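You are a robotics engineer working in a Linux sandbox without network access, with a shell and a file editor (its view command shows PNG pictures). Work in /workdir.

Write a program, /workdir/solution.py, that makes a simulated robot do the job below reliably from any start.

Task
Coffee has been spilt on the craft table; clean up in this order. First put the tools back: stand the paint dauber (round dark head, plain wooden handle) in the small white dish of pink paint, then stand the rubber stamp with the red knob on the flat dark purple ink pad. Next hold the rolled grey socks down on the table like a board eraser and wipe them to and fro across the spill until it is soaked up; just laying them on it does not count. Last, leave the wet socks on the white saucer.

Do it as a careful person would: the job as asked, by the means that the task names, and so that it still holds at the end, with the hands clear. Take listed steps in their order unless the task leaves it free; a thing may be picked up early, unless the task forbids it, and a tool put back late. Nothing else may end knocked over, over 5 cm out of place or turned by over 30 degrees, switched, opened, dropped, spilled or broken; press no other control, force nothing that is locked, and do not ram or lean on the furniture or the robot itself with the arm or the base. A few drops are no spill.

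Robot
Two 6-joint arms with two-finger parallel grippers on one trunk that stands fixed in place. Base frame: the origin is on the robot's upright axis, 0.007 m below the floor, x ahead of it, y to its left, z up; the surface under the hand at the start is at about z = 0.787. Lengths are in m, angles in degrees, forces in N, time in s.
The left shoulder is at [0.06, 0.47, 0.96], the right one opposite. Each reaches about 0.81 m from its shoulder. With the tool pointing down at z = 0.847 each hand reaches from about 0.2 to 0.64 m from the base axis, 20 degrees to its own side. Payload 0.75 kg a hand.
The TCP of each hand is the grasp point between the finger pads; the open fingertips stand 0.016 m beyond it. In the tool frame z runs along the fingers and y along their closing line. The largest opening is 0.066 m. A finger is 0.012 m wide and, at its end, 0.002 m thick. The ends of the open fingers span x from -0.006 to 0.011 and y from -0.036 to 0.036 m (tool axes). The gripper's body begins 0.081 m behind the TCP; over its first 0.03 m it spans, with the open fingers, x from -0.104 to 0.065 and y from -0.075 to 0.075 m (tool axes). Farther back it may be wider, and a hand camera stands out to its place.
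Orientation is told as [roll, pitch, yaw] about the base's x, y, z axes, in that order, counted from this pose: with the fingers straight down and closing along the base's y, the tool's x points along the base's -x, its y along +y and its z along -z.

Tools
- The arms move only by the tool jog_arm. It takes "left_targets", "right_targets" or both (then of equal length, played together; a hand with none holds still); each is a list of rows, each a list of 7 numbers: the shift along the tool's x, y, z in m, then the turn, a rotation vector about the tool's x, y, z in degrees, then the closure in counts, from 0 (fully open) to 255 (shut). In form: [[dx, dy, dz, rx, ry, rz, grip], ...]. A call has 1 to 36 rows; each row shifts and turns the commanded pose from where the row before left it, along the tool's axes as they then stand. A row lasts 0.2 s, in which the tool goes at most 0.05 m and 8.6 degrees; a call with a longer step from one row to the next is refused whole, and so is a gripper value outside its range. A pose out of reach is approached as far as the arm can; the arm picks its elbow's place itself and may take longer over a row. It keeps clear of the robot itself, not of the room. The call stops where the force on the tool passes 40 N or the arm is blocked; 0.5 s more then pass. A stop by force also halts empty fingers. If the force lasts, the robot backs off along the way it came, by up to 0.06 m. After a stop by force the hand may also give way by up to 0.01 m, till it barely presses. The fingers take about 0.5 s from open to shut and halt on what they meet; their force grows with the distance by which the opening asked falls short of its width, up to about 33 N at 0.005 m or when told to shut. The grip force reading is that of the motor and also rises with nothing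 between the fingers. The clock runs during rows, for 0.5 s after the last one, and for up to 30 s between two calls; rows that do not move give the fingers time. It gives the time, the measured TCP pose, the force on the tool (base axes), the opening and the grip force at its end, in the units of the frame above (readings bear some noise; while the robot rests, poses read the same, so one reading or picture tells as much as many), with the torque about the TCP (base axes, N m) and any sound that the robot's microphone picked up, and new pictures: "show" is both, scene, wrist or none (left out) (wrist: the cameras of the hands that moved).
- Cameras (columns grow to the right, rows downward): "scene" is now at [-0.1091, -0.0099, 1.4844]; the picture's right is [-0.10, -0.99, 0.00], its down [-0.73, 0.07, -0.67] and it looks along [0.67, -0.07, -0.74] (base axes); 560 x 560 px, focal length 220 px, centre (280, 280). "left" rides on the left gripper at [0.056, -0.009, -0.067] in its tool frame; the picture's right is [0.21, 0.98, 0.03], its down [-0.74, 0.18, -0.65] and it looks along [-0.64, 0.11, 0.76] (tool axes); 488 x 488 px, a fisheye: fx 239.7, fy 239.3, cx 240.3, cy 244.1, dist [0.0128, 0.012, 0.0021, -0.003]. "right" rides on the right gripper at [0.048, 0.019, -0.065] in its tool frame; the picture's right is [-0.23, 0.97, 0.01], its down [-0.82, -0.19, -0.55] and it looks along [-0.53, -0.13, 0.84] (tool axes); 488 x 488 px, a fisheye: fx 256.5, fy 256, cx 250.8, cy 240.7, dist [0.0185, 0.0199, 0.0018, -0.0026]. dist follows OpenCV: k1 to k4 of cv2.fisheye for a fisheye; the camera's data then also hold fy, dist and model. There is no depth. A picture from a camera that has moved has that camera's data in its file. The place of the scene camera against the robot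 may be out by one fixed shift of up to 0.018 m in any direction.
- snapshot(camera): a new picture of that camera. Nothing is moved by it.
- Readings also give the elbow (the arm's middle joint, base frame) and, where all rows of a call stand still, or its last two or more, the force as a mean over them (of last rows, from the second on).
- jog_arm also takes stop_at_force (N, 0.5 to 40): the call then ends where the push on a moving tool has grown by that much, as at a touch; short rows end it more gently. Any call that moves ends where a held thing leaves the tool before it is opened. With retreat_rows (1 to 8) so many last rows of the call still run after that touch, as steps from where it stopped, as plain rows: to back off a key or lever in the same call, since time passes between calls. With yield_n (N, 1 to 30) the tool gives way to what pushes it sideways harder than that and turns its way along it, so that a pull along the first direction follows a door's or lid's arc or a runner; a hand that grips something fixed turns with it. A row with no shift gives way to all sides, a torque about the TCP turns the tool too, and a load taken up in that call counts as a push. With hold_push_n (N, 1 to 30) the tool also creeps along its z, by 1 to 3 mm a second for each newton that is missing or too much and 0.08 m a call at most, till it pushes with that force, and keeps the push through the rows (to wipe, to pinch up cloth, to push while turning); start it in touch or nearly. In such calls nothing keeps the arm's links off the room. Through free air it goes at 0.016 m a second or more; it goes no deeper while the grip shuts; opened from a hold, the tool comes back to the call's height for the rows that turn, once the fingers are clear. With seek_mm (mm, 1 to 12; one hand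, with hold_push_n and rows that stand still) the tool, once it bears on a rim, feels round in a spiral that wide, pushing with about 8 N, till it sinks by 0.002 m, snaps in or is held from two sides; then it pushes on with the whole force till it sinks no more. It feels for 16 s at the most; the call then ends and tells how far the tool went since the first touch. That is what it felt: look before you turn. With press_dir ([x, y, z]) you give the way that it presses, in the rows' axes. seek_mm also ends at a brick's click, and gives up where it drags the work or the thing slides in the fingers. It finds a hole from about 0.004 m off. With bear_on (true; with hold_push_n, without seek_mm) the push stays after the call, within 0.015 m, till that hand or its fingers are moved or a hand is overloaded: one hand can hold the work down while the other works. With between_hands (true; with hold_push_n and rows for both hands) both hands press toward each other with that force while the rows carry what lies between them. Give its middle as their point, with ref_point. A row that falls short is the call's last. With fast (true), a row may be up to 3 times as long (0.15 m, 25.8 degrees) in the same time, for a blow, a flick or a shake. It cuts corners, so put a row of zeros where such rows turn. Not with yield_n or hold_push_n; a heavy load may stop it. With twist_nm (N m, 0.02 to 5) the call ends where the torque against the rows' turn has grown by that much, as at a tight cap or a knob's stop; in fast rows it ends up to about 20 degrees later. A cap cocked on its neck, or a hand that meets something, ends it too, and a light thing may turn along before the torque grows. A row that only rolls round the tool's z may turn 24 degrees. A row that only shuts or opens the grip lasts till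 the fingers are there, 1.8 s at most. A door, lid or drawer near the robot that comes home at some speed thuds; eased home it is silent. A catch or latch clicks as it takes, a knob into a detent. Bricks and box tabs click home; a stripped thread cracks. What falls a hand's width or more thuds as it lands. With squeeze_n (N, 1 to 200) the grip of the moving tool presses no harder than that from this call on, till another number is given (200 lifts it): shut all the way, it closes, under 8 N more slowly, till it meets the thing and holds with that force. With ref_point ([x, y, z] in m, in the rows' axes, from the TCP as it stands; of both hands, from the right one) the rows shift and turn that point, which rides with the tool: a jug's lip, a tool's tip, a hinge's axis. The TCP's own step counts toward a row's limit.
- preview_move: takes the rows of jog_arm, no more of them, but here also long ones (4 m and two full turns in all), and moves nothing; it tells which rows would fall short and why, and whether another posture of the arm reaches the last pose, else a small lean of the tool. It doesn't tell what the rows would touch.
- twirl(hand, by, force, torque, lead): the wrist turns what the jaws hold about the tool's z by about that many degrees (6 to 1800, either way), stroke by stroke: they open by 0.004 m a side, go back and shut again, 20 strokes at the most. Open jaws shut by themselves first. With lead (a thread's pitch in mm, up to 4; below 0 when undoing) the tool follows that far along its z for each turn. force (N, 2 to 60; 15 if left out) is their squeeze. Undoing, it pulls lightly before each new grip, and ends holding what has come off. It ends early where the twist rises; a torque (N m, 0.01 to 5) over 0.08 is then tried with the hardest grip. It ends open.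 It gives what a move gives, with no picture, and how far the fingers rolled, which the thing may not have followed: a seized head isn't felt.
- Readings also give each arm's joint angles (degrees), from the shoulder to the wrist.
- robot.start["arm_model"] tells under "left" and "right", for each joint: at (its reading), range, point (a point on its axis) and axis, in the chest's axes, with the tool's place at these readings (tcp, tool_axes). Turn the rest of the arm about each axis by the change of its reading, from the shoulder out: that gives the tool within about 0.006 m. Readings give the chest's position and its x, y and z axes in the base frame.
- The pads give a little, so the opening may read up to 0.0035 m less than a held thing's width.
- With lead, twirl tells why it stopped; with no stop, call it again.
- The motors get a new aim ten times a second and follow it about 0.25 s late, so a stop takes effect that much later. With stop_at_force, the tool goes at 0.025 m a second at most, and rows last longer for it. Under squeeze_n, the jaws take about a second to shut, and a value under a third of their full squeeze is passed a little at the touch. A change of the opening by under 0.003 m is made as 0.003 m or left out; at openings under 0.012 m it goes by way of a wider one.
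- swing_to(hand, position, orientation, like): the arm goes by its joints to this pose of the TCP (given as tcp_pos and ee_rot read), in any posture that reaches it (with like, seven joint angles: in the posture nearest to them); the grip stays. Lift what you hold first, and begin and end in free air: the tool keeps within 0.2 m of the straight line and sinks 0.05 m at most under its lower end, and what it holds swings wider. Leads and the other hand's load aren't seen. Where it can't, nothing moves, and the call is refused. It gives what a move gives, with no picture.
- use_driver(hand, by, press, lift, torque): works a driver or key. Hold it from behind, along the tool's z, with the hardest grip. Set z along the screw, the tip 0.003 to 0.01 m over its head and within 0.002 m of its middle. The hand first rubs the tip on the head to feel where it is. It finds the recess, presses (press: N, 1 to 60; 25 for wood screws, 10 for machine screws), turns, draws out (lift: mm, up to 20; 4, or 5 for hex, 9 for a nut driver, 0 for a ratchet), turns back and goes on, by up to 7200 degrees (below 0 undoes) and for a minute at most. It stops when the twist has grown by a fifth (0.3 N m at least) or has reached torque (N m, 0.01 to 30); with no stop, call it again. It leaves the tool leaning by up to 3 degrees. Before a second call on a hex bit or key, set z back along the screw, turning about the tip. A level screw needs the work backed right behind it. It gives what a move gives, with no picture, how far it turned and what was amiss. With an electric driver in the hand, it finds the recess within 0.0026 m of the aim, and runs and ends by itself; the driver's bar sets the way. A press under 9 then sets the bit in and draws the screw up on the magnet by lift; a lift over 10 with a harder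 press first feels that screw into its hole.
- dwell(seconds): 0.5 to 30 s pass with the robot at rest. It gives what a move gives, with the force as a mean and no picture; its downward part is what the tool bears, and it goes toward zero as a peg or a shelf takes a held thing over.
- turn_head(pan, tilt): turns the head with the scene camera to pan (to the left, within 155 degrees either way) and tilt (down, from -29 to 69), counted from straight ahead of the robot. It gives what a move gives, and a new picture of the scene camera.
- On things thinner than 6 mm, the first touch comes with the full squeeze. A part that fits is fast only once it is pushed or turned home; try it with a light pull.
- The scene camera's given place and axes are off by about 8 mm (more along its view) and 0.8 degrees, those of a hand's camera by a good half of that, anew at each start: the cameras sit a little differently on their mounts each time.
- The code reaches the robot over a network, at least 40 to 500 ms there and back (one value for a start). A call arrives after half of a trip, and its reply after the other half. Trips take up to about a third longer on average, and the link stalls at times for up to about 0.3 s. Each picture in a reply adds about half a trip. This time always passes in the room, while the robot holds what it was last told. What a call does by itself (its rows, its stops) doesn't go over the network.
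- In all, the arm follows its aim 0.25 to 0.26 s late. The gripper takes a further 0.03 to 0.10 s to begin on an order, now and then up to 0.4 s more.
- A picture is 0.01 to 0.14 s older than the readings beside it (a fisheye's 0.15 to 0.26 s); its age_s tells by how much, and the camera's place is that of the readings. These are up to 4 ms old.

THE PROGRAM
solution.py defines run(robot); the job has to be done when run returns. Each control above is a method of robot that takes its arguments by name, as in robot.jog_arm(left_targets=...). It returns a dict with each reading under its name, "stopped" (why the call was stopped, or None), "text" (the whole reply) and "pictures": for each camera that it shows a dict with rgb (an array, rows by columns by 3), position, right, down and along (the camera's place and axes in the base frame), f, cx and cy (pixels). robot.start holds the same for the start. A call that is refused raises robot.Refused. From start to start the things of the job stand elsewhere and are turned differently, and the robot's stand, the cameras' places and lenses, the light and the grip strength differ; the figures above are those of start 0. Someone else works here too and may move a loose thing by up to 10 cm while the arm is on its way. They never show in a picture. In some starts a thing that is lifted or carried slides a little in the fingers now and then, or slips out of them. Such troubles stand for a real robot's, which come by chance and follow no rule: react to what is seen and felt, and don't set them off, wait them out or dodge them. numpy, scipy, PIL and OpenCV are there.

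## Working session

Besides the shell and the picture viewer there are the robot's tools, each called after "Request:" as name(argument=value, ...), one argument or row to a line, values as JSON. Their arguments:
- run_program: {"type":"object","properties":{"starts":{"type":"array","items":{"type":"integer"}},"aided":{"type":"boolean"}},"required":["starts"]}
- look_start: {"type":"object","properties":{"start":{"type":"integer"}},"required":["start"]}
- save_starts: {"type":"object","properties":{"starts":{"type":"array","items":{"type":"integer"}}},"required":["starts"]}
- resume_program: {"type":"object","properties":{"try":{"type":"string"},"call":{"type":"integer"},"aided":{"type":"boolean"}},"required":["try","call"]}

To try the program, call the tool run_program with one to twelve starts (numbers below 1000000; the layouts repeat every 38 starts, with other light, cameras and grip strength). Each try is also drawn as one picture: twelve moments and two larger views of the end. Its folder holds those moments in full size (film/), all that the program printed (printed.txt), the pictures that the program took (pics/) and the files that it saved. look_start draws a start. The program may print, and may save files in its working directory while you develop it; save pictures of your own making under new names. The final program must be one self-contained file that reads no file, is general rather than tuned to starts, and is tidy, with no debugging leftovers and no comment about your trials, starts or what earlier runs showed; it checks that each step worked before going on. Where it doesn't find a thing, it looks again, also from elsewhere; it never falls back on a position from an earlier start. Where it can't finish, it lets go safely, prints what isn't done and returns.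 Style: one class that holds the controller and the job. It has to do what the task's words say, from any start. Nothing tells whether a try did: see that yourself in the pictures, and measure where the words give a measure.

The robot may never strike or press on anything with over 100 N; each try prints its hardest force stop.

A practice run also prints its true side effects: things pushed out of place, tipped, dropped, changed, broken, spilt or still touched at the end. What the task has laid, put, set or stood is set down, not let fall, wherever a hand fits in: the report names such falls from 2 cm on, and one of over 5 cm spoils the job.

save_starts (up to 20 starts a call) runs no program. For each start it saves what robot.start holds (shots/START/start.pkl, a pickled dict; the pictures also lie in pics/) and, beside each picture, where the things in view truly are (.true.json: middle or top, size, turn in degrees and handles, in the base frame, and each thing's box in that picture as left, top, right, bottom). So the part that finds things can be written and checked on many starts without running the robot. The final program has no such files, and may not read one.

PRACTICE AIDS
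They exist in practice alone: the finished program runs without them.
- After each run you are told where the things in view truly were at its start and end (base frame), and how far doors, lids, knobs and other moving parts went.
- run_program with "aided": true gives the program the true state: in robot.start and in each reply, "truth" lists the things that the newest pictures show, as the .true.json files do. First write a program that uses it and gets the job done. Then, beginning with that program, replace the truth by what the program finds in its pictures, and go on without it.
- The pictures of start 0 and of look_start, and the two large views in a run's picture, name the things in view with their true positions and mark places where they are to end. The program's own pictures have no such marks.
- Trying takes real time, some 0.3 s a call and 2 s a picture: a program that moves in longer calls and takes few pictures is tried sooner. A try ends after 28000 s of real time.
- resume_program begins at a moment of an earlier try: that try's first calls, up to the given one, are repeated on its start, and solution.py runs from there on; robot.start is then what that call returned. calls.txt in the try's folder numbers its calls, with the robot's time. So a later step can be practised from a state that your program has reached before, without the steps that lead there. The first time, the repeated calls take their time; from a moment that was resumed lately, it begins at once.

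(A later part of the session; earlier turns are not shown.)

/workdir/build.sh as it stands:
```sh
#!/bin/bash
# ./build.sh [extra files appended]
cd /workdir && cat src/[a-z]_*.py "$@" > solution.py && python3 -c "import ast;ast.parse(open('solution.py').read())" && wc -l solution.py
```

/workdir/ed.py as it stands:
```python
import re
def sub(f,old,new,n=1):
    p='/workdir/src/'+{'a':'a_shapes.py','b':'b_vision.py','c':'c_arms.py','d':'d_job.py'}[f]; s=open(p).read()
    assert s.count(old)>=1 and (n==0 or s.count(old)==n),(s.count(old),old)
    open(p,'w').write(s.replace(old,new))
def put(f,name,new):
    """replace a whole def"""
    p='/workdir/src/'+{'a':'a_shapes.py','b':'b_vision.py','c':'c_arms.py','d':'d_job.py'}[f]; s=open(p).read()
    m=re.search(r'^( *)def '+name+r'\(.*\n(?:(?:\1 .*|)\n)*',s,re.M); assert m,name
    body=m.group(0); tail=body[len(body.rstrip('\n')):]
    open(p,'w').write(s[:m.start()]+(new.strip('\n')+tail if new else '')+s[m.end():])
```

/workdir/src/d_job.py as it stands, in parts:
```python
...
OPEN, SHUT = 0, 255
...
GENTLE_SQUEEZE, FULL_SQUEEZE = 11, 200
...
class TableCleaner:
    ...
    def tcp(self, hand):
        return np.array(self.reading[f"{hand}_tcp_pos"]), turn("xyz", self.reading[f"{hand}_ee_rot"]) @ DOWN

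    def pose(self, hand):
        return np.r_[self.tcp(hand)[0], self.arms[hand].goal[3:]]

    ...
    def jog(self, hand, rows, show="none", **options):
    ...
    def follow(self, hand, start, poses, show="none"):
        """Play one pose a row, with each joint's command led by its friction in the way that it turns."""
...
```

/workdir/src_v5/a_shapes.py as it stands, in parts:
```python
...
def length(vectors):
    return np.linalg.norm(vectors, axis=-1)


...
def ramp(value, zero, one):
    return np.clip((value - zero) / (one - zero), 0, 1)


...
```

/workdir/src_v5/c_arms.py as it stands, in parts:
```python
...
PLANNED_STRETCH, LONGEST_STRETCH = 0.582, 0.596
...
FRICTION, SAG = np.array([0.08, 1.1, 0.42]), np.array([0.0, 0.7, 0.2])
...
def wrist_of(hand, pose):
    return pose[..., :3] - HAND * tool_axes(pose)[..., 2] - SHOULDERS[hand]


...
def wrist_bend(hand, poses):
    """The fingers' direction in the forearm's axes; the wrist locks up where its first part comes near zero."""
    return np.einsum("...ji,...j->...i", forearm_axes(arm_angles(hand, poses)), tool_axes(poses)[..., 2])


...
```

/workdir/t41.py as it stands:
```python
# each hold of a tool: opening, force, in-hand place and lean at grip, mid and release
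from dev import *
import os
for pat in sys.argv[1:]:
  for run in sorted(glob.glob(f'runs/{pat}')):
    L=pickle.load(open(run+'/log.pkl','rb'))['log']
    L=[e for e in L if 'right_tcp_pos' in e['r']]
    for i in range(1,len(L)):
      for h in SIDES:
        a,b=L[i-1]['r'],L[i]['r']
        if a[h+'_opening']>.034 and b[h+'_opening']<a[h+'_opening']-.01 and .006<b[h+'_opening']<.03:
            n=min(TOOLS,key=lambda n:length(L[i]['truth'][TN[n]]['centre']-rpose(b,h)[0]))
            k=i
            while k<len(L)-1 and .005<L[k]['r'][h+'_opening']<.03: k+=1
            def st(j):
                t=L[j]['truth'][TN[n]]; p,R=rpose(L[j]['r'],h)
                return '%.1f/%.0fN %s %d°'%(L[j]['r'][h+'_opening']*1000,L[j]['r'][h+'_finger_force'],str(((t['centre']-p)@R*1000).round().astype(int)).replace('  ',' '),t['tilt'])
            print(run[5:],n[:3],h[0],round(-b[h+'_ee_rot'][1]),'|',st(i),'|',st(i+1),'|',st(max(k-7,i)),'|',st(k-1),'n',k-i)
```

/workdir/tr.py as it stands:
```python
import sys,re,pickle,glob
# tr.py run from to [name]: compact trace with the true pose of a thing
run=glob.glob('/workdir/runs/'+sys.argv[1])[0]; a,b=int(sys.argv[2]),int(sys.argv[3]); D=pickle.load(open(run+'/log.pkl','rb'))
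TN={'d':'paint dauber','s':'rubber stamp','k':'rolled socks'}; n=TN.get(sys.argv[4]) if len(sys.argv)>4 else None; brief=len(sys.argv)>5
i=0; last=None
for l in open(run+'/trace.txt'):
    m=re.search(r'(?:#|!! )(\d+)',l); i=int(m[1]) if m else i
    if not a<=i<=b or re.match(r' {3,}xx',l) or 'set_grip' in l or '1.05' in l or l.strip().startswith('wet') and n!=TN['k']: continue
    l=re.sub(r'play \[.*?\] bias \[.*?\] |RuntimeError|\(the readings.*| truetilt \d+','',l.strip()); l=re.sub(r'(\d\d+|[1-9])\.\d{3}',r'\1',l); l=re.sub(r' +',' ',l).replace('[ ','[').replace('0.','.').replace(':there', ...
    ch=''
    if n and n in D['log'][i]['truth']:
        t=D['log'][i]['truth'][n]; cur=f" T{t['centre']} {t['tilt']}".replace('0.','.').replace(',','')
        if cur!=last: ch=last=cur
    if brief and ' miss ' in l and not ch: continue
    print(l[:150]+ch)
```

```bash
cd /workdir && python tr.py 022_start59 9 30 d | cut -c1-130; python t41.py '022*' | grep dau
```

```text
#9 r to [.615 -.097 .877 48.66 35. ] miss [-1.9 -.6 -7.5] F10 op .0119 T[.604 -.1 .856] 1
#9 held <dauber [.605 -.104 .814] m.00 v.00 lean 4 yaw -6 err [1. -4. 1.]> tilt 38 [.039 .001 .039]
#9 t37.5 > deliver
#10 r to [.613 -.097 .874 48.66 35. ] miss [2.4 1.9 .1] F8 op .0119 T[.606 -.098 .861] 0
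#11 r to [.335 .065 .874 90 38] miss [.7 -2.4 -.4] F23 op .0117 T[.333 .058 .858] 1
#11 scene sta:hidden soc:hidden dis:hidden pad:hidden sau:.99
#11 held <dauber [.334 .055 .818] m.00 v.00 lean 4 yaw 38 err [1. -3. 3.]> tilt 39 [.04 .002 .039]
#11 t45.0 > lower_to_touch right [.336 .065 .836 90 39]
#12 r to [.336 .065 .866 90 39] miss [-1.4 .9 5.8] F6 op .0117 T[.331 .061 .856] 3
#13 r to [.336 .065 .862 90 39] miss [-1.6 .5 6. ] F5 op .0117 T[.332 .06 .852] 3
#14 r to [.336 .065 .858 90 39] miss [-1.2 .7 6.1] F7 op .0117 T[.332 .061 .848] 3
#15 r to [.336 .065 .854 90 39] miss [-1. .6 5.1] F6 op .0117 T[.332 .06 .843] 3
#16 r to [.336 .065 .85 90 39] miss [-.7 1.4 6.4] F6 op .0117 T[.332 .061 .84] 3
#17 r to [.336 .065 .846 90 39] miss [-1. .3 6.6] F7 op .0117 T[.332 .06 .836] 3
#18 r to [.336 .065 .842 90 39] miss [-.8 .2 6.7] F7 op .0117 T[.332 .06 .832] 3
#19 r to [.336 .065 .838 90 39] miss [-.9 .4 6.7] F6 op .0117 T[.332 .06 .828] 3
#20 r to [.336 .065 .834 90 39] miss [-.9 .7 8.5] F7 op .0117 T[.332 .06 .826] 3
#21 r to [.336 .065 .83 90 39] miss [-.5 2.1 12.1] F11 op .0117 T[.332 .061 .826] 1
#22 r to [.336 .065 .826 90 39] miss [.4 2.8 15.6] F12 op .0119 T[.333 .062 .826] 0
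#23 r to [.336 .065 .822 90 39] miss [.6 3.5 16.4] F14 op .0117 T[.333 .062 .825] 0
#24 r to [.336 .065 .818 90 39] miss [.7 4.1 18.1] F12 op .0117
#25 r to [.336 .065 .814 90 39] miss [.7 4.3 18.5] F12 op .0114
#26 r to [.336 .065 .81 90 39] miss [.9 5.1 21.8] F16 op .0114 T[.333 .062 .826] 0
#27 r to [.337 .07 .832 90 39] miss [-.5 -2.2 .2] F13 op .0112 T[.333 .06 .826] 1
#27 t65.3 > let_go
#29 r to [.338 .032 .903 90 39] miss [-1.8 .4 3. ] F19 op .066 T[.333 .059 .825] 0
#29 t69.9 > survey
022_start152 dau r 45 | 10.5/14N [20 6 3] 0° | 10.5/15N [20 4 3] 1° | 10.1/14N [20 4 2] 1° | 10.1/13N [19 5 0] 0° n 17
022_start153 dau l 40 | 11.4/10N [16 2 2] 0° | 11.4/10N [16 2 1] 1° | 11.4/10N [15 2 0] 3° | 11.4/10N [16 2 0] 1° n 16
022_start155 dau r 25 | 11.2/9N [20 -6 8] 0° | 11.2/10N [21 -5 8] 0° | 11.2/9N [20 -5 8] 1° | 10.5/14N [21 -6 6] 0° n 16
022_start157 dau r 25 | 11.8/9N [17 1 12] 0° | 0.0/21N [ 40 -11 45] 0° | 11.8/9N [17 1 12] 0° | 11.8/9N [17 1 12] 0° n 1
022_start157 dau r 30 | 11.8/10N [15 -1 10] 1° | 11.8/10N [16 0 10] 1° | 11.8/10N [19 -1 10] 2° | 11.8/10N [20 0 10] 0° n 15
022_start158 dau r 35 | 12.0/9N [14 4 4] 1° | 12.0/9N [13 5 4] 1° | 11.8/13N [12 8 3] 4° | 11.8/13N [12 8 1] 1° n 16
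022_start59 dau r 35 | 11.9/12N [14 6 6] 0° | 11.9/12N [14 5 6] 1° | 11.7/12N [14 4 9] 1° | 11.2/10N [9 4 0] 1° n 20
022_start59 dau l 30 | 11.7/12N [15 0 8] 0° | 11.7/12N [15 -1 8] 1° | 11.7/12N [17 -2 7] 3° | 11.7/12N [17 -2 7] 2° n 15
022_start61 dau r 20 | 14.7/9N [2 8 4] 1° | 14.7/9N [3 7 4] 2° | 14.7/8N [1 9 3] 2° | 14.7/9N [1 9 2] 2° n 15
022_start63 dau r 35 | 11.6/10N [15 1 3] 1° | 11.6/10N [15 1 3] 1° | 11.6/10N [16 1 3] 6° | 11.6/10N [15 1 2] 3° n 15
```

```bash
cd /workdir && python - <<'E'
from ed import sub
sub('d','''    def jog(self, hand, rows, show="none", **options):
        while rows:''','''    def jog(self, hand, rows, show="none"):
        arm = self.arms[hand]
        while rows:''')
sub('d','''show="none" if rows else show, **options)''','''squeeze_n=arm.squeeze, show="none" if rows else show)''')
sub('d','''length(self.tcp(hand)[0] - self.arms[hand].aim[0]) > 0.045:''','''length(self.tcp(hand)[0] - arm.goal[:3]) > 0.035:''')
sub('d','''        self.arms[hand].grip = grip
        self.jog(hand, [[0, 0, 0, 0, 0, 0, grip]] * 3, squeeze_n=squeeze)''','''        self.arms[hand].grip, self.arms[hand].squeeze = grip, squeeze
        self.jog(hand, [[0, 0, 0, 0, 0, 0, grip]] * 3)''')
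sub('d','''        self.arms = {hand: SimpleNamespace(grip=OPEN, bias=-SAG,''','''        self.arms = {hand: SimpleNamespace(grip=OPEN, squeeze=FULL_SQUEEZE, bias=-SAG,''')
sub('d','''            before = self.pose(hand)[2]
            self.follow(hand, arm.goal, [pose''','''            before = self.pose(hand)[2]
            if rise < 0.012:
                arm.squeeze = FULL_SQUEEZE
            self.follow(hand, arm.goal, [pose''')
sub('d','''            unfit = ramp(wrist_bend(hand, way)[:, 0], 0.16, -0.5) + ramp(length(wrist_of(hand, way)), LONGEST_STRETCH, 0.62)
''','''            stretch = length(wrist_of(hand, way))
            unfit = ramp(wrist_bend(hand, way)[:, 0], 0.16, -0.5) + ramp(stretch, LONGEST_STRETCH, 0.62)
            unfit += 0.006 * ramp(stretch, 0.56, LONGEST_STRETCH)
''')
E
awk 'length>130' src/*.py; cat exp3.py; ./build.sh debug_tail.py exp3.py
```

```text
def EXPERIMENT(job, say, truth):
    rng = np.random.default_rng(int(abs(job.robot.start['left_tcp_pos'][0]) * 1e4))
    carry, todo = job.carry, {'dauber', 'stamp'}
    def bad_carry(goal, show='none'):
        if job.held.name not in todo: return carry(goal, show)
        todo.discard(job.held.name); h = job.held.hand; arm = job.arms[h]
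        mid = job.resting_pose((job.pose(h)[:2] + goal[:2]) / 2) + 0.025 * RISE
        carry(mid)
        for _ in range(200):
            p = mid + (0, 0, -0.02, rng.uniform(-130, 130), rng.choice([-60, 60]))
            if strain(h, p) < NEVER and -45 < p[4] < 65: break
            mid[:2] -= 0.002 * unit(mid[:2] - SHOULDERS[h][:2])
        job.move(h, p + 0.04 * RISE, p)
        say('TOPPLE', p)
        held, job.held = job.held, None
        job.set_grip(h, OPEN); job.move(h, p + 0.08 * RISE, mid + 0.06 * RISE)
        job.held = held
        job.set_grip(h, SHUT)
    job.carry = bad_carry
    pick = job.pick
    def no_socks(name):
        if name == 'socks': raise StopIteration
        pick(name)
    job.pick = no_socks
    try: job.run()
    except StopIteration: print('tools done')
1560 solution.py
```

Request:
run_program(
  starts=[0,118,5],
  aided=true,
)

```text
start 0: the program ran to its end; ended at 335 s after 141 calls; force stops 0; side effects: none; picture: runs/023_start0/film.png
truly, at the start (base frame, m): paint dauber middle [0.634, -0.067, 0.829], turned -115.0 degrees; dish of pink paint middle [0.568, 0.022, 0.799], turned 50.0 degrees; rubber stamp middle [0.571, -0.149, 0.823], turned 28.0 degrees; ink pad middle [0.518, 0.17, 0.795], turned 106.0 degrees; rolled socks middle [0.417, -0.185, 0.812], turned 110.0 degrees; saucer middle [0.358, 0.209, 0.796], turned -167.0 degrees; ticket in a laminating pouch middle [0.599, 0.216, 0.787], turned -178.0 degrees; badge blank with its print middle [0.555, 0.333, 0.789], turned 98.0 degrees; label maker q key middle [0.555, -0.322, 0.826], slid to -0.0 (shut 0.0, open 0.003); label maker a key middle [0.546, -0.343, 0.826], slid to -0.0 (shut 0.0, open 0.003); label maker z key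 middle [0.538, -0.364, 0.826], slid to -0.0 (shut 0.0, open 0.003); label maker power switch middle [0.592, -0.293, 0.829], slid to 0.0 (shut 0.0, open 0.014); label maker w key middle [0.568, -0.335, 0.826], slid to -0.0 (shut 0.0, open 0.003); label maker s key middle [0.559, -0.356, 0.826], slid to -0.0 (shut 0.0, open 0.003); label maker x key middle [0.551, -0.377, 0.826], slid to -0.0 (shut 0.0, open 0.003); label maker e key middle [0.58, -0.347, 0.826], slid to -0.0 (shut 0.0, open 0.003)
truly, at the end (base frame, m): paint dauber middle [0.557, 0.02, 0.835], turned -33.0 degrees; dish of pink paint middle [0.568, 0.022, 0.799], turned 50.0 degrees; rubber stamp middle [0.521, 0.162, 0.839], turned 24.0 degrees; ink pad middle [0.518, 0.17, 0.795], turned 106.0 degrees; rolled socks middle [0.417, -0.185, 0.812], turned 110.0 degrees; saucer middle [0.358, 0.209, 0.796], turned -167.0 degrees; plywood door sign middle [0.4, 0.64, 0.793], turned -88.0 degrees; label maker clear button middle [0.544, -0.405, 0.826], slid to -0.0 (shut 0.0, open 0.003); label maker z key middle [0.538, -0.364, 0.826], slid to -0.0 (shut 0.0, open 0.003); label maker x key middle [0.551, -0.377, 0.826], slid to -0.0 (shut 0.0, open 0.003); label maker c key middle [0.563, -0.39, 0.826], slid to -0.0 (shut 0.0, open 0.003); label maker a key middle [0.546, -0.343, 0.826], slid to -0.0 (shut 0.0, open 0.003); label maker s key middle [0.559, -0.356, 0.826], slid to -0.0 (shut 0.0, open 0.003); label maker b key middle [0.589, -0.415, 0.826], slid to -0.0 (shut 0.0, open 0.003); label maker q key middle [0.555, -0.322, 0.826], slid to -0.0 (shut 0.0, open 0.003); label maker print button middle [0.601, -0.461, 0.826], slid to -0.0 (shut 0.0, open 0.003)
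truly, parts that move: label maker q key slides from 0 (shut) to 3 (open) mm: -0 at the start, -0 to -0 on the way, -0 at the end; label maker a key slides from 0 (shut) to 3 (open) mm: -0 at the start, -0 to -0 on the way, -0 at the end; label maker z key slides from 0 (shut) to 3 (open) mm: -0 at the start, -0 to -0 on the way, -0 at the end; label maker power switch slides from 0 (shut) to 14 (open) mm: 0 at the start, 0 to 0 on the way, 0 at the end; label maker w key slides from 0 (shut) to 3 (open) mm: -0 at the start, -0 to -0 on the way, -0 at the end; label maker s key slides from 0 (shut) to 3 (open) mm: -0 at the start, -0 to -0 on the way, -0 at the end; label maker x key slides from 0 (shut) to 3 (open) mm: -0 at the start, -0 to -0 on the way, -0 at the end; label maker e key slides from 0 (shut) to 3 (open) mm: -0 at the start, -0 to -0 on the way, -0 at the end
dauber: it slipped out of the fingers
stamp: it slipped out of the fingers
stamp: the stamp lies differently than was thought
tools done

start 118: the program ran to its end; ended at 282 s after 126 calls; force stops 0; side effects: none; picture: runs/023_start118/film.png
truly, at the start (base frame, m): paint dauber middle [0.44, -0.21, 0.816], turned 173.0 degrees; dish of pink paint middle [0.494, -0.004, 0.786], turned 6.0 degrees; rubber stamp middle [0.533, -0.166, 0.81], turned -118.0 degrees; ink pad middle [0.417, 0.14, 0.781], turned 98.0 degrees; rolled socks middle [0.301, -0.474, 0.799], turned 62.0 degrees; saucer middle [0.299, 0.053, 0.784], turned -110.0 degrees; label maker print button middle [0.469, -0.385, 0.813], slid to -0.0 (shut 0.0, open 0.003); label maker m key middle [0.487, -0.402, 0.813], slid to -0.0 (shut 0.0, open 0.003); label maker n key middle [0.502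, -0.391, 0.813], slid to -0.0 (shut 0.0, open 0.003); label maker l key middle [0.478, -0.435, 0.813], slid to -0.0 (shut 0.0, open 0.003); label maker k key middle [0.493, -0.424, 0.813], slid to -0.0 (shut 0.0, open 0.003); label maker b key middle [0.516, -0.38, 0.813], slid to -0.0 (shut 0.0, open 0.003); label maker j key middle [0.507, -0.413, 0.813], slid to -0.0 (shut 0.0, open 0.003); label maker clear button middle [0.533, -0.338, 0.813], slid to -0.0 (shut 0.0, open 0.003); label maker v key middle [0.531, -0.369, 0.813], slid to -0.0 (shut 0.0, open 0.003); label maker p key middle [0.484, -0.457, 0.813], slid to -0.0 (shut 0.0, open 0.003)
truly, at the end (base frame, m): paint dauber middle [0.477, -0.006, 0.822], turned 114.0 degrees; dish of pink paint middle [0.48, -0.003, 0.786], turned -8.0 degrees; rubber stamp middle [0.421, 0.14, 0.825], turned -95.0 degrees; ink pad middle [0.417, 0.14, 0.781], turned 98.0 degrees; rolled socks middle [0.301, -0.474, 0.799], turned 62.0 degrees; saucer middle [0.299, 0.053, 0.784], turned -110.0 degrees; label maker l key middle [0.478, -0.435, 0.813], slid to -0.0 (shut 0.0, open 0.003); label maker p key middle [0.484, -0.457, 0.813], slid to -0.0 (shut 0.0, open 0.003); label maker print button middle [0.469, -0.385, 0.813], slid to -0.0 (shut 0.0, open 0.003); label maker k key middle [0.493, -0.424, 0.813], slid to -0.0 (shut 0.0, open 0.003); label maker o key middle [0.498, -0.446, 0.813], slid to -0.0 (shut 0.0, open 0.003); label maker m key middle [0.487, -0.402, 0.813], slid to -0.0 (shut 0.0, open 0.003); plywood door sign middle [0.337, 0.597, 0.78], turned -90.0 degrees; label maker i key middle [0.512, -0.435, 0.813], slid to -0.0 (shut 0.0, open 0.003); label maker j key middle [0.507, -0.413, 0.813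], slid to -0.0 (shut 0.0, open 0.003); label maker n key middle [0.502, -0.391, 0.813], slid to -0.0 (shut 0.0, open 0.003)
truly, parts that move: label maker print button slides from 0 (shut) to 3 (open) mm: -0 at the start, -0 to -0 on the way, -0 at the end; label maker m key slides from 0 (shut) to 3 (open) mm: -0 at the start, -0 to -0 on the way, -0 at the end; label maker n key slides from 0 (shut) to 3 (open) mm: -0 at the start, -0 to -0 on the way, -0 at the end; label maker l key slides from 0 (shut) to 3 (open) mm: -0 at the start, -0 to -0 on the way, -0 at the end; label maker k key slides from 0 (shut) to 3 (open) mm: -0 at the start, -0 to -0 on the way, -0 at the end; label maker b key slides from 0 (shut) to 3 (open) mm: -0 at the start, -0 to -0 on the way, -0 at the end; label maker j key slides from 0 (shut) to 3 (open) mm: -0 at the start, -0 to -0 on the way, -0 at the end; label maker clear button slides from 0 (shut) to 3 (open) mm: -0 at the start, -0 to -0 on the way, -0 at the end
dauber: it slipped out of the fingers
stamp: it slipped out of the fingers
tools done

start 5: the program ran to its end; ended at 301 s after 134 calls; force stops 0; side effects: none; picture: runs/023_start5/film.png
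truly, at the start (base frame, m): paint dauber middle [0.526, -0.336, 0.818], turned 35.0 degrees; dish of pink paint middle [0.527, -0.067, 0.788], turned -83.0 degrees; rubber stamp middle [0.47, -0.225, 0.812], turned -1.0 degrees; ink pad middle [0.449, 0.057, 0.783], turned 72.0 degrees; rolled socks middle [0.297, -0.283, 0.801], turned 13.0 degrees; saucer middle [0.342, 0.168, 0.786], turned -22.0 degrees; label maker z key middle [0.506, -0.48, 0.815], slid to -0.0 (shut 0.0, open 0.003); label maker a key middle [0.522, -0.464, 0.815], slid to -0.0 (shut 0.0, open 0.003); label maker q key middle [0.538, -0.448, 0.815], slid to -0.0 (shut 0.0, open 0.003); label maker x key middle [0.512, -0.496, 0.815], slid to -0.0 (shut 0.0, open 0.003); label maker s key middle [0.529, -0.48, 0.815], slid to -0.0 (shut 0.0, open 0.003); label maker clear button middle [0.496, -0.519, 0.815], slid to -0.0 (shut 0.0, open 0.003); label maker w key middle [0.545, -0.464, 0.815], slid to -0.0 (shut 0.0, open 0.003); label maker c key middle [0.519, -0.513, 0.815], slid to -0.0 (shut 0.0, open 0.003); label maker d key middle [0.535, -0.497, 0.815], slid to -0.0 (shut 0.0, open 0.003); label maker e key middle [0.551, -0.481, 0.815], slid to -0.0 (shut 0.0, open 0.003)
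truly, at the end (base frame, m): paint dauber middle [0.528, -0.063, 0.824], turned -67.0 degrees; dish of pink paint middle [0.527, -0.067, 0.788], turned -83.0 degrees; rubber stamp middle [0.45, 0.06, 0.827], turned -80.0 degrees; ink pad middle [0.449, 0.057, 0.783], turned 72.0 degrees; rolled socks middle [0.297, -0.283, 0.801], turned 13.0 degrees; saucer middle [0.342, 0.168, 0.786], turned -22.0 degrees; plywood door sign middle [0.404, 0.534, 0.782], turned -93.0 degrees; label maker clear button middle [0.496, -0.519, 0.815], slid to -0.0 (shut 0.0, open 0.003); label maker z key middle [0.506, -0.48, 0.815], slid to -0.0 (shut 0.0, open 0.003); label maker x key middle [0.512, -0.496, 0.815], slid to -0.0 (shut 0.0, open 0.003); label maker a key middle [0.522, -0.464, 0.815], slid to -0.0 (shut 0.0, open 0.003); label maker c key middle [0.519, -0.513, 0.815], slid to -0.0 (shut 0.0, open 0.003); label maker s key middle [0.529, -0.48, 0.815], slid to -0.0 (shut 0.0, open 0.003); label maker v key middle [0.526, -0.53, 0.815], slid to -0.0 (shut 0.0, open 0.003); label maker d key middle [0.535, -0.497, 0.815], slid to -0.0 (shut 0.0, open 0.003); label maker q key middle [0.538, -0.448, 0.815], slid to -0.0 (shut 0.0, open 0.003)
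truly, parts that move: label maker z key slides from 0 (shut) to 3 (open) mm: -0 at the start, -0 to -0 on the way, -0 at the end; label maker a key slides from 0 (shut) to 3 (open) mm: -0 at the start, -0 to -0 on the way, -0 at the end; label maker q key slides from 0 (shut) to 3 (open) mm: -0 at the start, -0 to -0 on the way, -0 at the end; label maker x key slides from 0 (shut) to 3 (open) mm: -0 at the start, -0 to -0 on the way, -0 at the end; label maker s key slides from 0 (shut) to 3 (open) mm: -0 at the start, -0 to -0 on the way, -0 at the end; label maker clear button slides from 0 (shut) to 3 (open) mm: -0 at the start, -0 to -0 on the way, -0 at the end; label maker w key slides from 0 (shut) to 3 (open) mm: -0 at the start, -0 to -0 on the way, -0 at the end; label maker c key slides from 0 (shut) to 3 (open) mm: -0 at the start, -0 to -0 on the way, -0 at the end
dauber: it slipped out of the fingers
stamp: it slipped out of the fingers
tools done
```

```bash
cd /workdir && cat build.sh && ./build.sh && wc -l solution.py && tail -30 solution.py && python -m pyflakes solution.py 2>&1 | head; grep -n "open(\|truth\|imwrite\|\.save(" solution.py | head
```

```text
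#!/bin/bash
# ./build.sh [extra files appended]
cd /workdir && cat src/[a-z]_*.py "$@" > solution.py && python3 -c "import ast;ast.parse(open('solution.py').read())" && wc -l solution.py
1467 solution.py
1467 solution.py
            except (LookupError, ValueError) as dead_end:
                print(f"{name}: {dead_end}")
                attempts[name] += ATTEMPTS // 3
            attempts[name] += 1

    def clear_hands(self):
        """Set down whatever is still held, on a free spot or else straight below, and take both hands away."""
        def set_down_here():
            self.set_down(self.pose(self.held.hand) - CARRY_GAP * RISE)

        for release in (self.put_by, set_down_here, set_down_here, self.let_go):
            with suppress(RuntimeError, self.robot.Refused):
                if self.held:
                    release()
        for hand in SIDES:
            with suppress(RuntimeError, self.robot.Refused):
                self.park(hand)

    def run(self):
        for hand in SIDES:
            self.calibrate(hand)
        self.work()
        self.clear_hands()
        undone = [f"the {name} not on the {SHAPES[name].home}" for name in ERRANDS if name not in self.at_home]
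        undone += [] if self.is_soaked_up() else ["the coffee not soaked up"]
        print("Not done: " + "; ".join(undone) if undone else "Done.")


def run(robot):
    TableCleaner(robot).run()
python3.13: No module named pyflakes
```

```bash
cd /workdir && sed -n 1,330p solution.py
```

```text
"""Clean the craft table: put the dauber and the stamp back, wipe up the coffee, leave the socks on the saucer.

The scene camera maps the table. Every grasp and every set-down is then steered by the hand's own camera,
which fits the outline of a simple solid model to the thing's colour. What no single arm can carry all the
way is set down on a free spot and taken up again by the other arm.
"""
from contextlib import suppress
from itertools import product
from types import SimpleNamespace

import cv2
import numpy as np
from scipy import ndimage
from scipy.optimize import least_squares
from scipy.spatial.transform import Rotation

UP = np.array([0.0, 0.0, 1.0])
ROUGH_TABLE_Z = 0.78
ZONE_LOW, ZONE_HIGH = np.array([0.18, -0.85]), np.array([0.76, 0.6])
WORK_MIDDLE, WORK_HALF_SIZE = np.array([0.42, -0.12]), np.array([0.26, 0.48])
CELL = 0.005
CELLS = np.stack(np.meshgrid(*(np.arange(a, b, CELL) for a, b in zip(ZONE_LOW, ZONE_HIGH)), indexing="ij"), -1)


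# ---------------------------------------------------------------- small geometry

def turn(order, angles):
    """Rotation matrices from Euler angles in degrees, for any leading shape."""
    angles = np.asarray(angles, float)
    lead = angles.shape if len(order) == 1 else angles.shape[:-1]
    return Rotation.from_euler(order, angles.reshape(-1, len(order)), degrees=True).as_matrix().reshape(*lead, 3, 3)


def spin(vector):
    return Rotation.from_rotvec(vector).as_matrix()


def spin_of(matrix):
    return Rotation.from_matrix(matrix).as_rotvec()


def length(vectors):
    return np.linalg.norm(vectors, axis=-1)


def unit(vectors):
    return vectors / np.maximum(length(vectors), 1e-9)[..., None]


def bearing(vectors):
    return np.degrees(np.arctan2(vectors[..., 1], vectors[..., 0]))


def wrap(angle, period=360):
    return (angle + period / 2) % period - period / 2


def at_height(xy, z):
    xy = np.asarray(xy, float)[..., :2]
    return np.concatenate([xy, np.broadcast_to(z, xy.shape[:-1])[..., None]], -1)


def ramp(value, zero, one):
    return np.clip((value - zero) / (one - zero), 0, 1)


def lookup(grid, points):
    """Values of a flat or a spatial map of the table at the given points."""
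    index = (points[..., :grid.ndim] - at_height(ZONE_LOW, ROUGH_TABLE_Z)[:grid.ndim]) / CELL
    return ndimage.map_coordinates(grid.astype(np.float32), np.moveaxis(index, -1, 0), order=1, mode="nearest")


# ---------------------------------------------------------------- the things, as convex parts standing on z = 0

def lathe(*profile, sides=20):
    """Corners of a solid of revolution from (radius, height) pairs in mm."""
    angles = np.arange(sides) * 2 * np.pi / sides
    return np.array([(r * np.cos(a), r * np.sin(a), z) for r, z in profile for a in angles]) / 1000


def block(half_x, half_y, bottom, top):
    return np.array([(x, y, z) for x in (-half_x, half_x) for y in (-half_y, half_y) for z in (bottom, top)]) / 1000


def pillow(centre, half_sizes, power):
    ball = lathe(*((np.cos(a), np.sin(a)) for a in np.linspace(-1.35, 1.35, 8)), sides=16)
    ball /= (np.abs(ball) ** power).sum(1, keepdims=True) ** (1 / power)
    return (ball * half_sizes + centre) / 1000


def shape(colour, coloured, others=(), masking=(), window=None, is_round=True, size_spread=0.02, lean_spread=1.5, **facts):
    """`coloured` parts show the colour, `masking` parts hide some of it, and it is seen through the `window`."""
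    corners = np.vstack(coloured)
    centre = (corners.min(0) + corners.max(0)) / 2
    return SimpleNamespace(colour=colour, coloured=coloured, masking=masking, window=window, is_round=is_round,
                           body=[*coloured, *masking, *others], centre=centre, size_spread=size_spread, lean_spread=lean_spread,
                           extent=length(corners - centre).max(), **facts)


SHAPES = {
    "dauber": shape("black", [lathe((20, 21), (20, 25.5), (18, 28))],
                    masking=[lathe((8, 28), (8, 85)), lathe((18, 0), (18.5, 21))],
                    lean_spread=4, grip_height=0.06, grip_width=(0.006, 0.024), most_tilt=65, home="dish",
                    flanks=[((18.5, 2), (18.5, 19)), ((8, 36), (8, 57)), ((8, 61), (8, 82))],
                    rims=[(18, 0, -1), (19.5, 21, 0), (19, 27.5, 1), (7.5, 85, 1)],
                    bands={"dark": [(19.5, 24.5, 0)], "tan": [(18, 15, 0), (7, 50, 0), (7, 64, 0), (7, 78, 0)]}),
    "stamp": shape("red", [lathe((6, 42), (13.5, 56), (11, 68.5), (1, 72)), lathe((7.2, 23), (6, 43))],
                   others=[lathe((31, 0), (31, 23))],
                   lean_spread=4, grip_height=0.052, grip_width=(0.006, 0.032), most_tilt=65, home="pad",
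                   flanks=[((7, 29), (6, 41)), ((7, 44), (13, 55)), ((13.3, 57), (11.3, 67))], rims=[(11, 69, 1)],
                   bands={"red": [(5, 36, 0), (9, 50, 0), (11, 58, 0), (9, 65, 0)]}),
    "socks": shape("grey", [pillow((-19, 0, 28), (20, 30, 21), 3.5), pillow((1, 0, 23), (39.7, 27.7, 19.5), 3)],
                   is_round=False, size_spread=0.03,
                   lean_spread=0.3, grip_height=0.035, grip_width=(0.015, 0.062), most_tilt=35, home="saucer"),
    "dish": shape("pink", [lathe((36.5, 15), (30, 17))], others=[lathe((34, 0), (42, 25))], window=lathe((41, 26)),
                  seat=0.006, leeway=0.018),
    "pad": shape("purple", [block(45, 30, 14, 15)], others=[block(50, 35, 0, 14)], is_round=False,
                 seat=0.015, leeway=0.018),
    "saucer": shape("white", [lathe((73, 17), (73, 20), (40, 3), sides=32)], size_spread=0.06,
                    seat=0.008, leeway=0.03),
}
TOOLS = ("dauber", "stamp")
ERRANDS = (*TOOLS, "socks")

# ---------------------------------------------------------------- cameras

FISHEYE_RIM = 1.09
FAIR_MATCH, GOOD_MATCH, SURE_MATCH, CLEAN_MATCH = 0.58, 0.7, 0.77, 0.9
SLACKS = np.linspace(-1, 1, 9)
OPEN_HALF = 0.033
# Corners of the +y finger, y counted from its pad: the two of its tip and the far ends of the edges that leave them.
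FINGER = np.array([[-2.5, 0, 16], [7.4, 1.4, 16], [-19.9, 4.2, -40], [16.8, 16.4, -25]]) / 1000
FINGER_ROOT = np.array([[-6, 0, -5], [13, 0, -10], [-26, 5, -60], [22, 3, -60], [25, 30, -60], [0, 34, -60]]) / 1000


def white_balance(rgb):
    """Channel gains that make the large pale surfaces of a picture neutral."""
    pixels = cv2.blur(rgb, (5, 5))[::3, ::3].reshape(-1, 3).astype(float)
    tints = np.log(pixels[(pixels.min(1) > 70) & (pixels.max(1) < 245)])
    tints -= tints.mean(1, keepdims=True)
    cast = np.zeros(3)
    for width in (0.2, 0.12, 0.08):
        pale = tints[np.abs(tints - cast).max(1) < width]
        if len(pale) > 50:
            cast = np.median(pale, 0)
    return np.exp(-cast)


def camera_of(picture):
    axes = np.array([picture["right"], picture["down"], picture["along"]], float).T
    return SimpleNamespace(rgb=np.ascontiguousarray(picture["rgb"], np.uint8), eye=np.array(picture["position"], float),
                           axes=spin(spin_of(axes)), centre=np.array([picture["cx"], picture["cy"]]),
                           focal=np.array([picture["f"], picture.get("fy", picture["f"])]),
                           lens=np.array(picture["dist"]) if picture.get("model") == "fisheye" else None)


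def lens_stretch(view, angle):
    return np.polyval([*view.lens[::-1], 1], np.minimum(angle, 1.3) ** 2)


def project(view, points):
    local = (points - view.eye) @ view.axes
    if view.lens is None:
        flat = local[..., :2] / np.maximum(local[..., 2:], 0.01)
    else:
        angle = np.arctan2(length(local[..., :2]), local[..., 2])
        flat = unit(local[..., :2]) * (angle * lens_stretch(view, angle))[..., None]
    return flat * view.focal + view.centre


def pixel_rays(view):
    flat = (np.moveaxis(np.indices(view.rgb.shape[:2])[::-1], 0, -1) - view.centre) / view.focal
    if view.lens is None:
        return unit(at_height(flat, 1.0)) @ view.axes.T
    angle = radius = length(flat)
    for _ in range(5):
        angle = radius / lens_stretch(view, angle)
    return at_height(unit(flat) * np.sin(angle)[..., None], np.cos(angle)) @ view.axes.T


def meet_level(view, rays, z):
    return view.eye + rays * ((z - view.eye[2]) / np.minimum(rays[..., 2:], -0.02))


def in_zone(points):
    return ((points[..., :2] > ZONE_LOW) & (points[..., :2] < ZONE_HIGH)).all(-1)


def sample(image, pixels):
    return ndimage.map_coordinates(image.astype(np.float32), [pixels[..., 1], pixels[..., 0]], order=1)


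def mount_error(picture, tcp, tool):
    """Where a hand camera truly sits against its stated place (tool axes), from the edges of its open fingers."""
    view = camera_of(picture)
    view.eye, view.axes = tool.T @ (view.eye - tcp), tool.T @ view.axes
    brightness = cv2.GaussianBlur(view.rgb, (0, 0), 1).max(2) / 100
    edges = ((FINGER[0], FINGER[2], (0, -1, 0), 16), (FINGER[1], FINGER[3], (0.7, 0.7, 0), 16),
             (FINGER[0], FINGER[1] * (1, 0, 1), (0, -1, 0), 4))
    points = np.vstack([np.linspace(a, b, 2 * n + 1)[1::2] for a, b, _, n in edges]) + (0, OPEN_HALF, 0)
    outward = np.vstack([[normal] * n for _, _, normal, n in edges])
    points, outward = (np.vstack([v, v * (1, -1, 1)]) for v in (points, outward))
    best = np.zeros(3)
    for count, step, width in ((9, 0.002, 0.0016), (3, 0.001, 0.001), (3, 0.0004, 0.0006)):
        trials = best + step * (np.indices([2 * count + 1] * 3).reshape(3, -1).T - count)
        outside, inside = (sample(brightness, project(view, points + side * outward - trials[:, None]))
                           for side in (width, -width))
        contrast = np.tanh(outside - inside).mean(1)
        best = trials[contrast.argmax()]
    return best, contrast.max()


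def make_view(picture, gain, eye_shift):
    """A picture with its rays and its colours; brightness is counted in units of the table's."""
    view = camera_of(picture)
    view.eye = view.eye + eye_shift
    view.rays = pixel_rays(view)
    view.hidden = (view.rays @ view.axes[:, 2] < np.cos(FISHEYE_RIM)) & (view.lens is not None)
    rgb = cv2.GaussianBlur(view.rgb.astype(np.float32), (0, 0), 0.4 if view.lens is None else 0.9)
    hue, sat, value = cv2.split(cv2.cvtColor((rgb * gain / 255).astype(np.float32), cv2.COLOR_RGB2HSV))
    view.hue, view.sat = wrap(hue), sat * ramp(rgb.min(2), 252, 235)
    wood = (view.hue > 22) & (view.hue < 50) & (view.sat > 0.25) & (view.sat < 0.56) & (value > 0.2)
    wood &= in_zone(meet_level(view, view.rays, ROUGH_TABLE_Z))
    view.wood_hue, view.wood_sat, level = 34, 0.43, 0.7
    if wood.sum() > 200:
        view.wood_hue, view.wood_sat, level = np.median(view.hue[wood]), np.median(view.sat[wood]), np.percentile(value[wood], 60)
    view.value, view.glare = value / level, ramp(rgb.max(2), 235, 247)
    view.masks = colour_masks(view)
    view.bare = np.minimum(view.masks["wood"] + view.masks["coffee"], 1)
    return view


def colour_masks(view, pixels=..., slack=0):
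    """How much each pixel has each colour, from 0 to 1; a slack from -1 to 1 narrows or widens the things' colours."""
    hue, sat, value = view.hue[pixels], view.sat[pixels], view.value[pixels]
    glaring_wood = view.glare[pixels] * ramp(hue, 17, 23) * ramp(hue, 90, 80) * ramp(sat, 0.13, 0.18) * ramp(sat, 0.6, 0.5)
    brown, pale = ramp(hue, 2, 7) * ramp(hue, 52, 46), ramp(sat, 0.28, 0.17) * (1 - glaring_wood)
    wood = brown * ramp(hue, 17, 23) * ramp(np.abs(sat - view.wood_sat), 0.16, 0.1) * ramp(value, 0.35, 0.45)
    tinged = ramp(sat - 0.12 * np.abs(slack), 0.28, 0.17) * ramp(value, 0.55, 0.4)
    darkness = value * (1 + sat) - 0.1 * slack
    if view.lens is None:
        black = ramp(darkness, 0.92, 0.62)
    else:
        black = ramp(darkness, 0.72, 0.52) * ramp(value * (sat - 0.25), 0.06, 0.02)
    return {
        "black": black,
        "red": ramp(hue - 7 * slack, 13, 9) * ramp(hue, -19, -14) * ramp(sat, 0.4, 0.52) * ramp(value, 0.08, 0.16),
        "pink": ramp(hue - 6 * slack, -2, -10) * ramp(hue, -65, -55) * ramp(sat, 0.22, 0.38) * ramp(value, 0.3, 0.45),
        "purple": ramp(hue, -60, -75) * ramp(hue, -122, -114) * ramp(sat + 0.08 * slack, 0.3, 0.42) * ramp(value, 0.08, 0.16),
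        "grey": np.maximum(pale, tinged) * ramp(value, 0.1, 0.2) * ramp(value - 0.33 * np.minimum(slack, 0.4), 1.05, 0.95),
        "white": pale * ramp(value + 0.25 * slack, 0.7, 0.9),
        "dark": ramp(value * (0.6 + sat), 0.55, 0.4),
        "tan": ramp(hue, -50, -40) * ramp(hue, 80, 68) * ramp(sat, 0.13, 0.21) * ramp(sat, 0.8, 0.72) * ramp(value, 0.3, 0.42),
        "coffee": brown * ramp(sat - view.wood_sat + 0.006 * (view.wood_hue - hue), 0.1, 0.18) * ramp(value, 0.2, 0.3),
        "wood": np.maximum(wood, glaring_wood),
    }


# ---------------------------------------------------------------- finding things

def outline(eye, part):
    """The outline of a convex part on a plane at unit distance from the eye, and that plane's axes."""
    ahead = unit(part.mean(0) - eye)
    frame = np.linalg.svd(ahead[None])[2][[1, 2, 0]]
    frame[2] = ahead
    flat = flatten(unit(part - eye), frame)
    return flat[cv2.convexHull(flat.astype(np.float32), returnPoints=False)[:, 0]], frame


def flatten(rays, frame):
    local = rays @ frame.T
    return local[:, :2] / np.maximum(local[:, 2:], 0.05)


def angle_outside(eye, part, rays):
    """By how much each ray misses a convex part; negative where it hits."""
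    corners, frame = outline(eye, part)
    normals = unit((np.roll(corners, -1, 0) - corners)[:, ::-1] * (1, -1))
    return (flatten(rays, frame) @ normals.T - (normals * corners).sum(1)).max(1)


def silhouette(view, parts, grow=0):
    """The pixels that convex parts (base frame) cover, widened by `grow` pixels."""
    image = np.zeros(view.hidden.shape, np.uint8)
    for part in parts:
        corners, frame = outline(view.eye, part)
        border = np.linspace(corners, np.roll(corners, -1, 0), 8, endpoint=False, axis=1).reshape(-1, 2)
        pixels = project(view, view.eye + at_height(border, 1.0) @ frame)
        cv2.fillPoly(image, [np.round(pixels).astype(np.int32)], 1)
    return cv2.dilate(image, cv2.getStructuringElement(cv2.MORPH_ELLIPSE, (2 * grow + 1,) * 2)) > 0


def thing_at(name, foot, axes, size=1.0, match=0.0, in_view=0.0):
    return SimpleNamespace(name=name, foot=np.array(foot, float), axes=axes, size=size, match=match, in_view=in_view)


def lean_of(thing):
    return np.degrees(np.arccos(np.clip(thing.axes[2, 2], -1, 1)))


def has_fallen(thing):
    return lean_of(thing) > 25


def stands_on(thing, level):
    """Whether a thing is upright on the table at this height, or on something flat that lies there."""
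    return lean_of(thing) < 17 and -0.025 < thing.foot[2] - level < 0.04


def point_of(thing, local):
    return thing.foot + np.asarray(local) @ thing.axes.T


def body_of(thing):
    return [point_of(thing, part * thing.size) for part in SHAPES[thing.name].body]


def colour_gap(form, eye, rays):
    """Angle from each ray to the visible coloured region of a shape, all in the shape's own frame."""
    gap = np.min([angle_outside(eye, part, rays) for part in form.coloured], 0)
    for part in form.masking:
        if (part[:, 2].mean() - form.centre[2]) * (eye[2] - form.centre[2]) > 0:
            gap = np.maximum(gap, -angle_outside(eye, part, rays))
    if form.window is not None:
        gap = np.maximum(gap, angle_outside(eye, form.window, rays))
    return gap


def fit(view, guess, stages=(0.2, 0.07, 0.02)):
    """Move a guessed thing until its outline matches its colour in the view; `match` is their overlap, from 0 to 1."""
```

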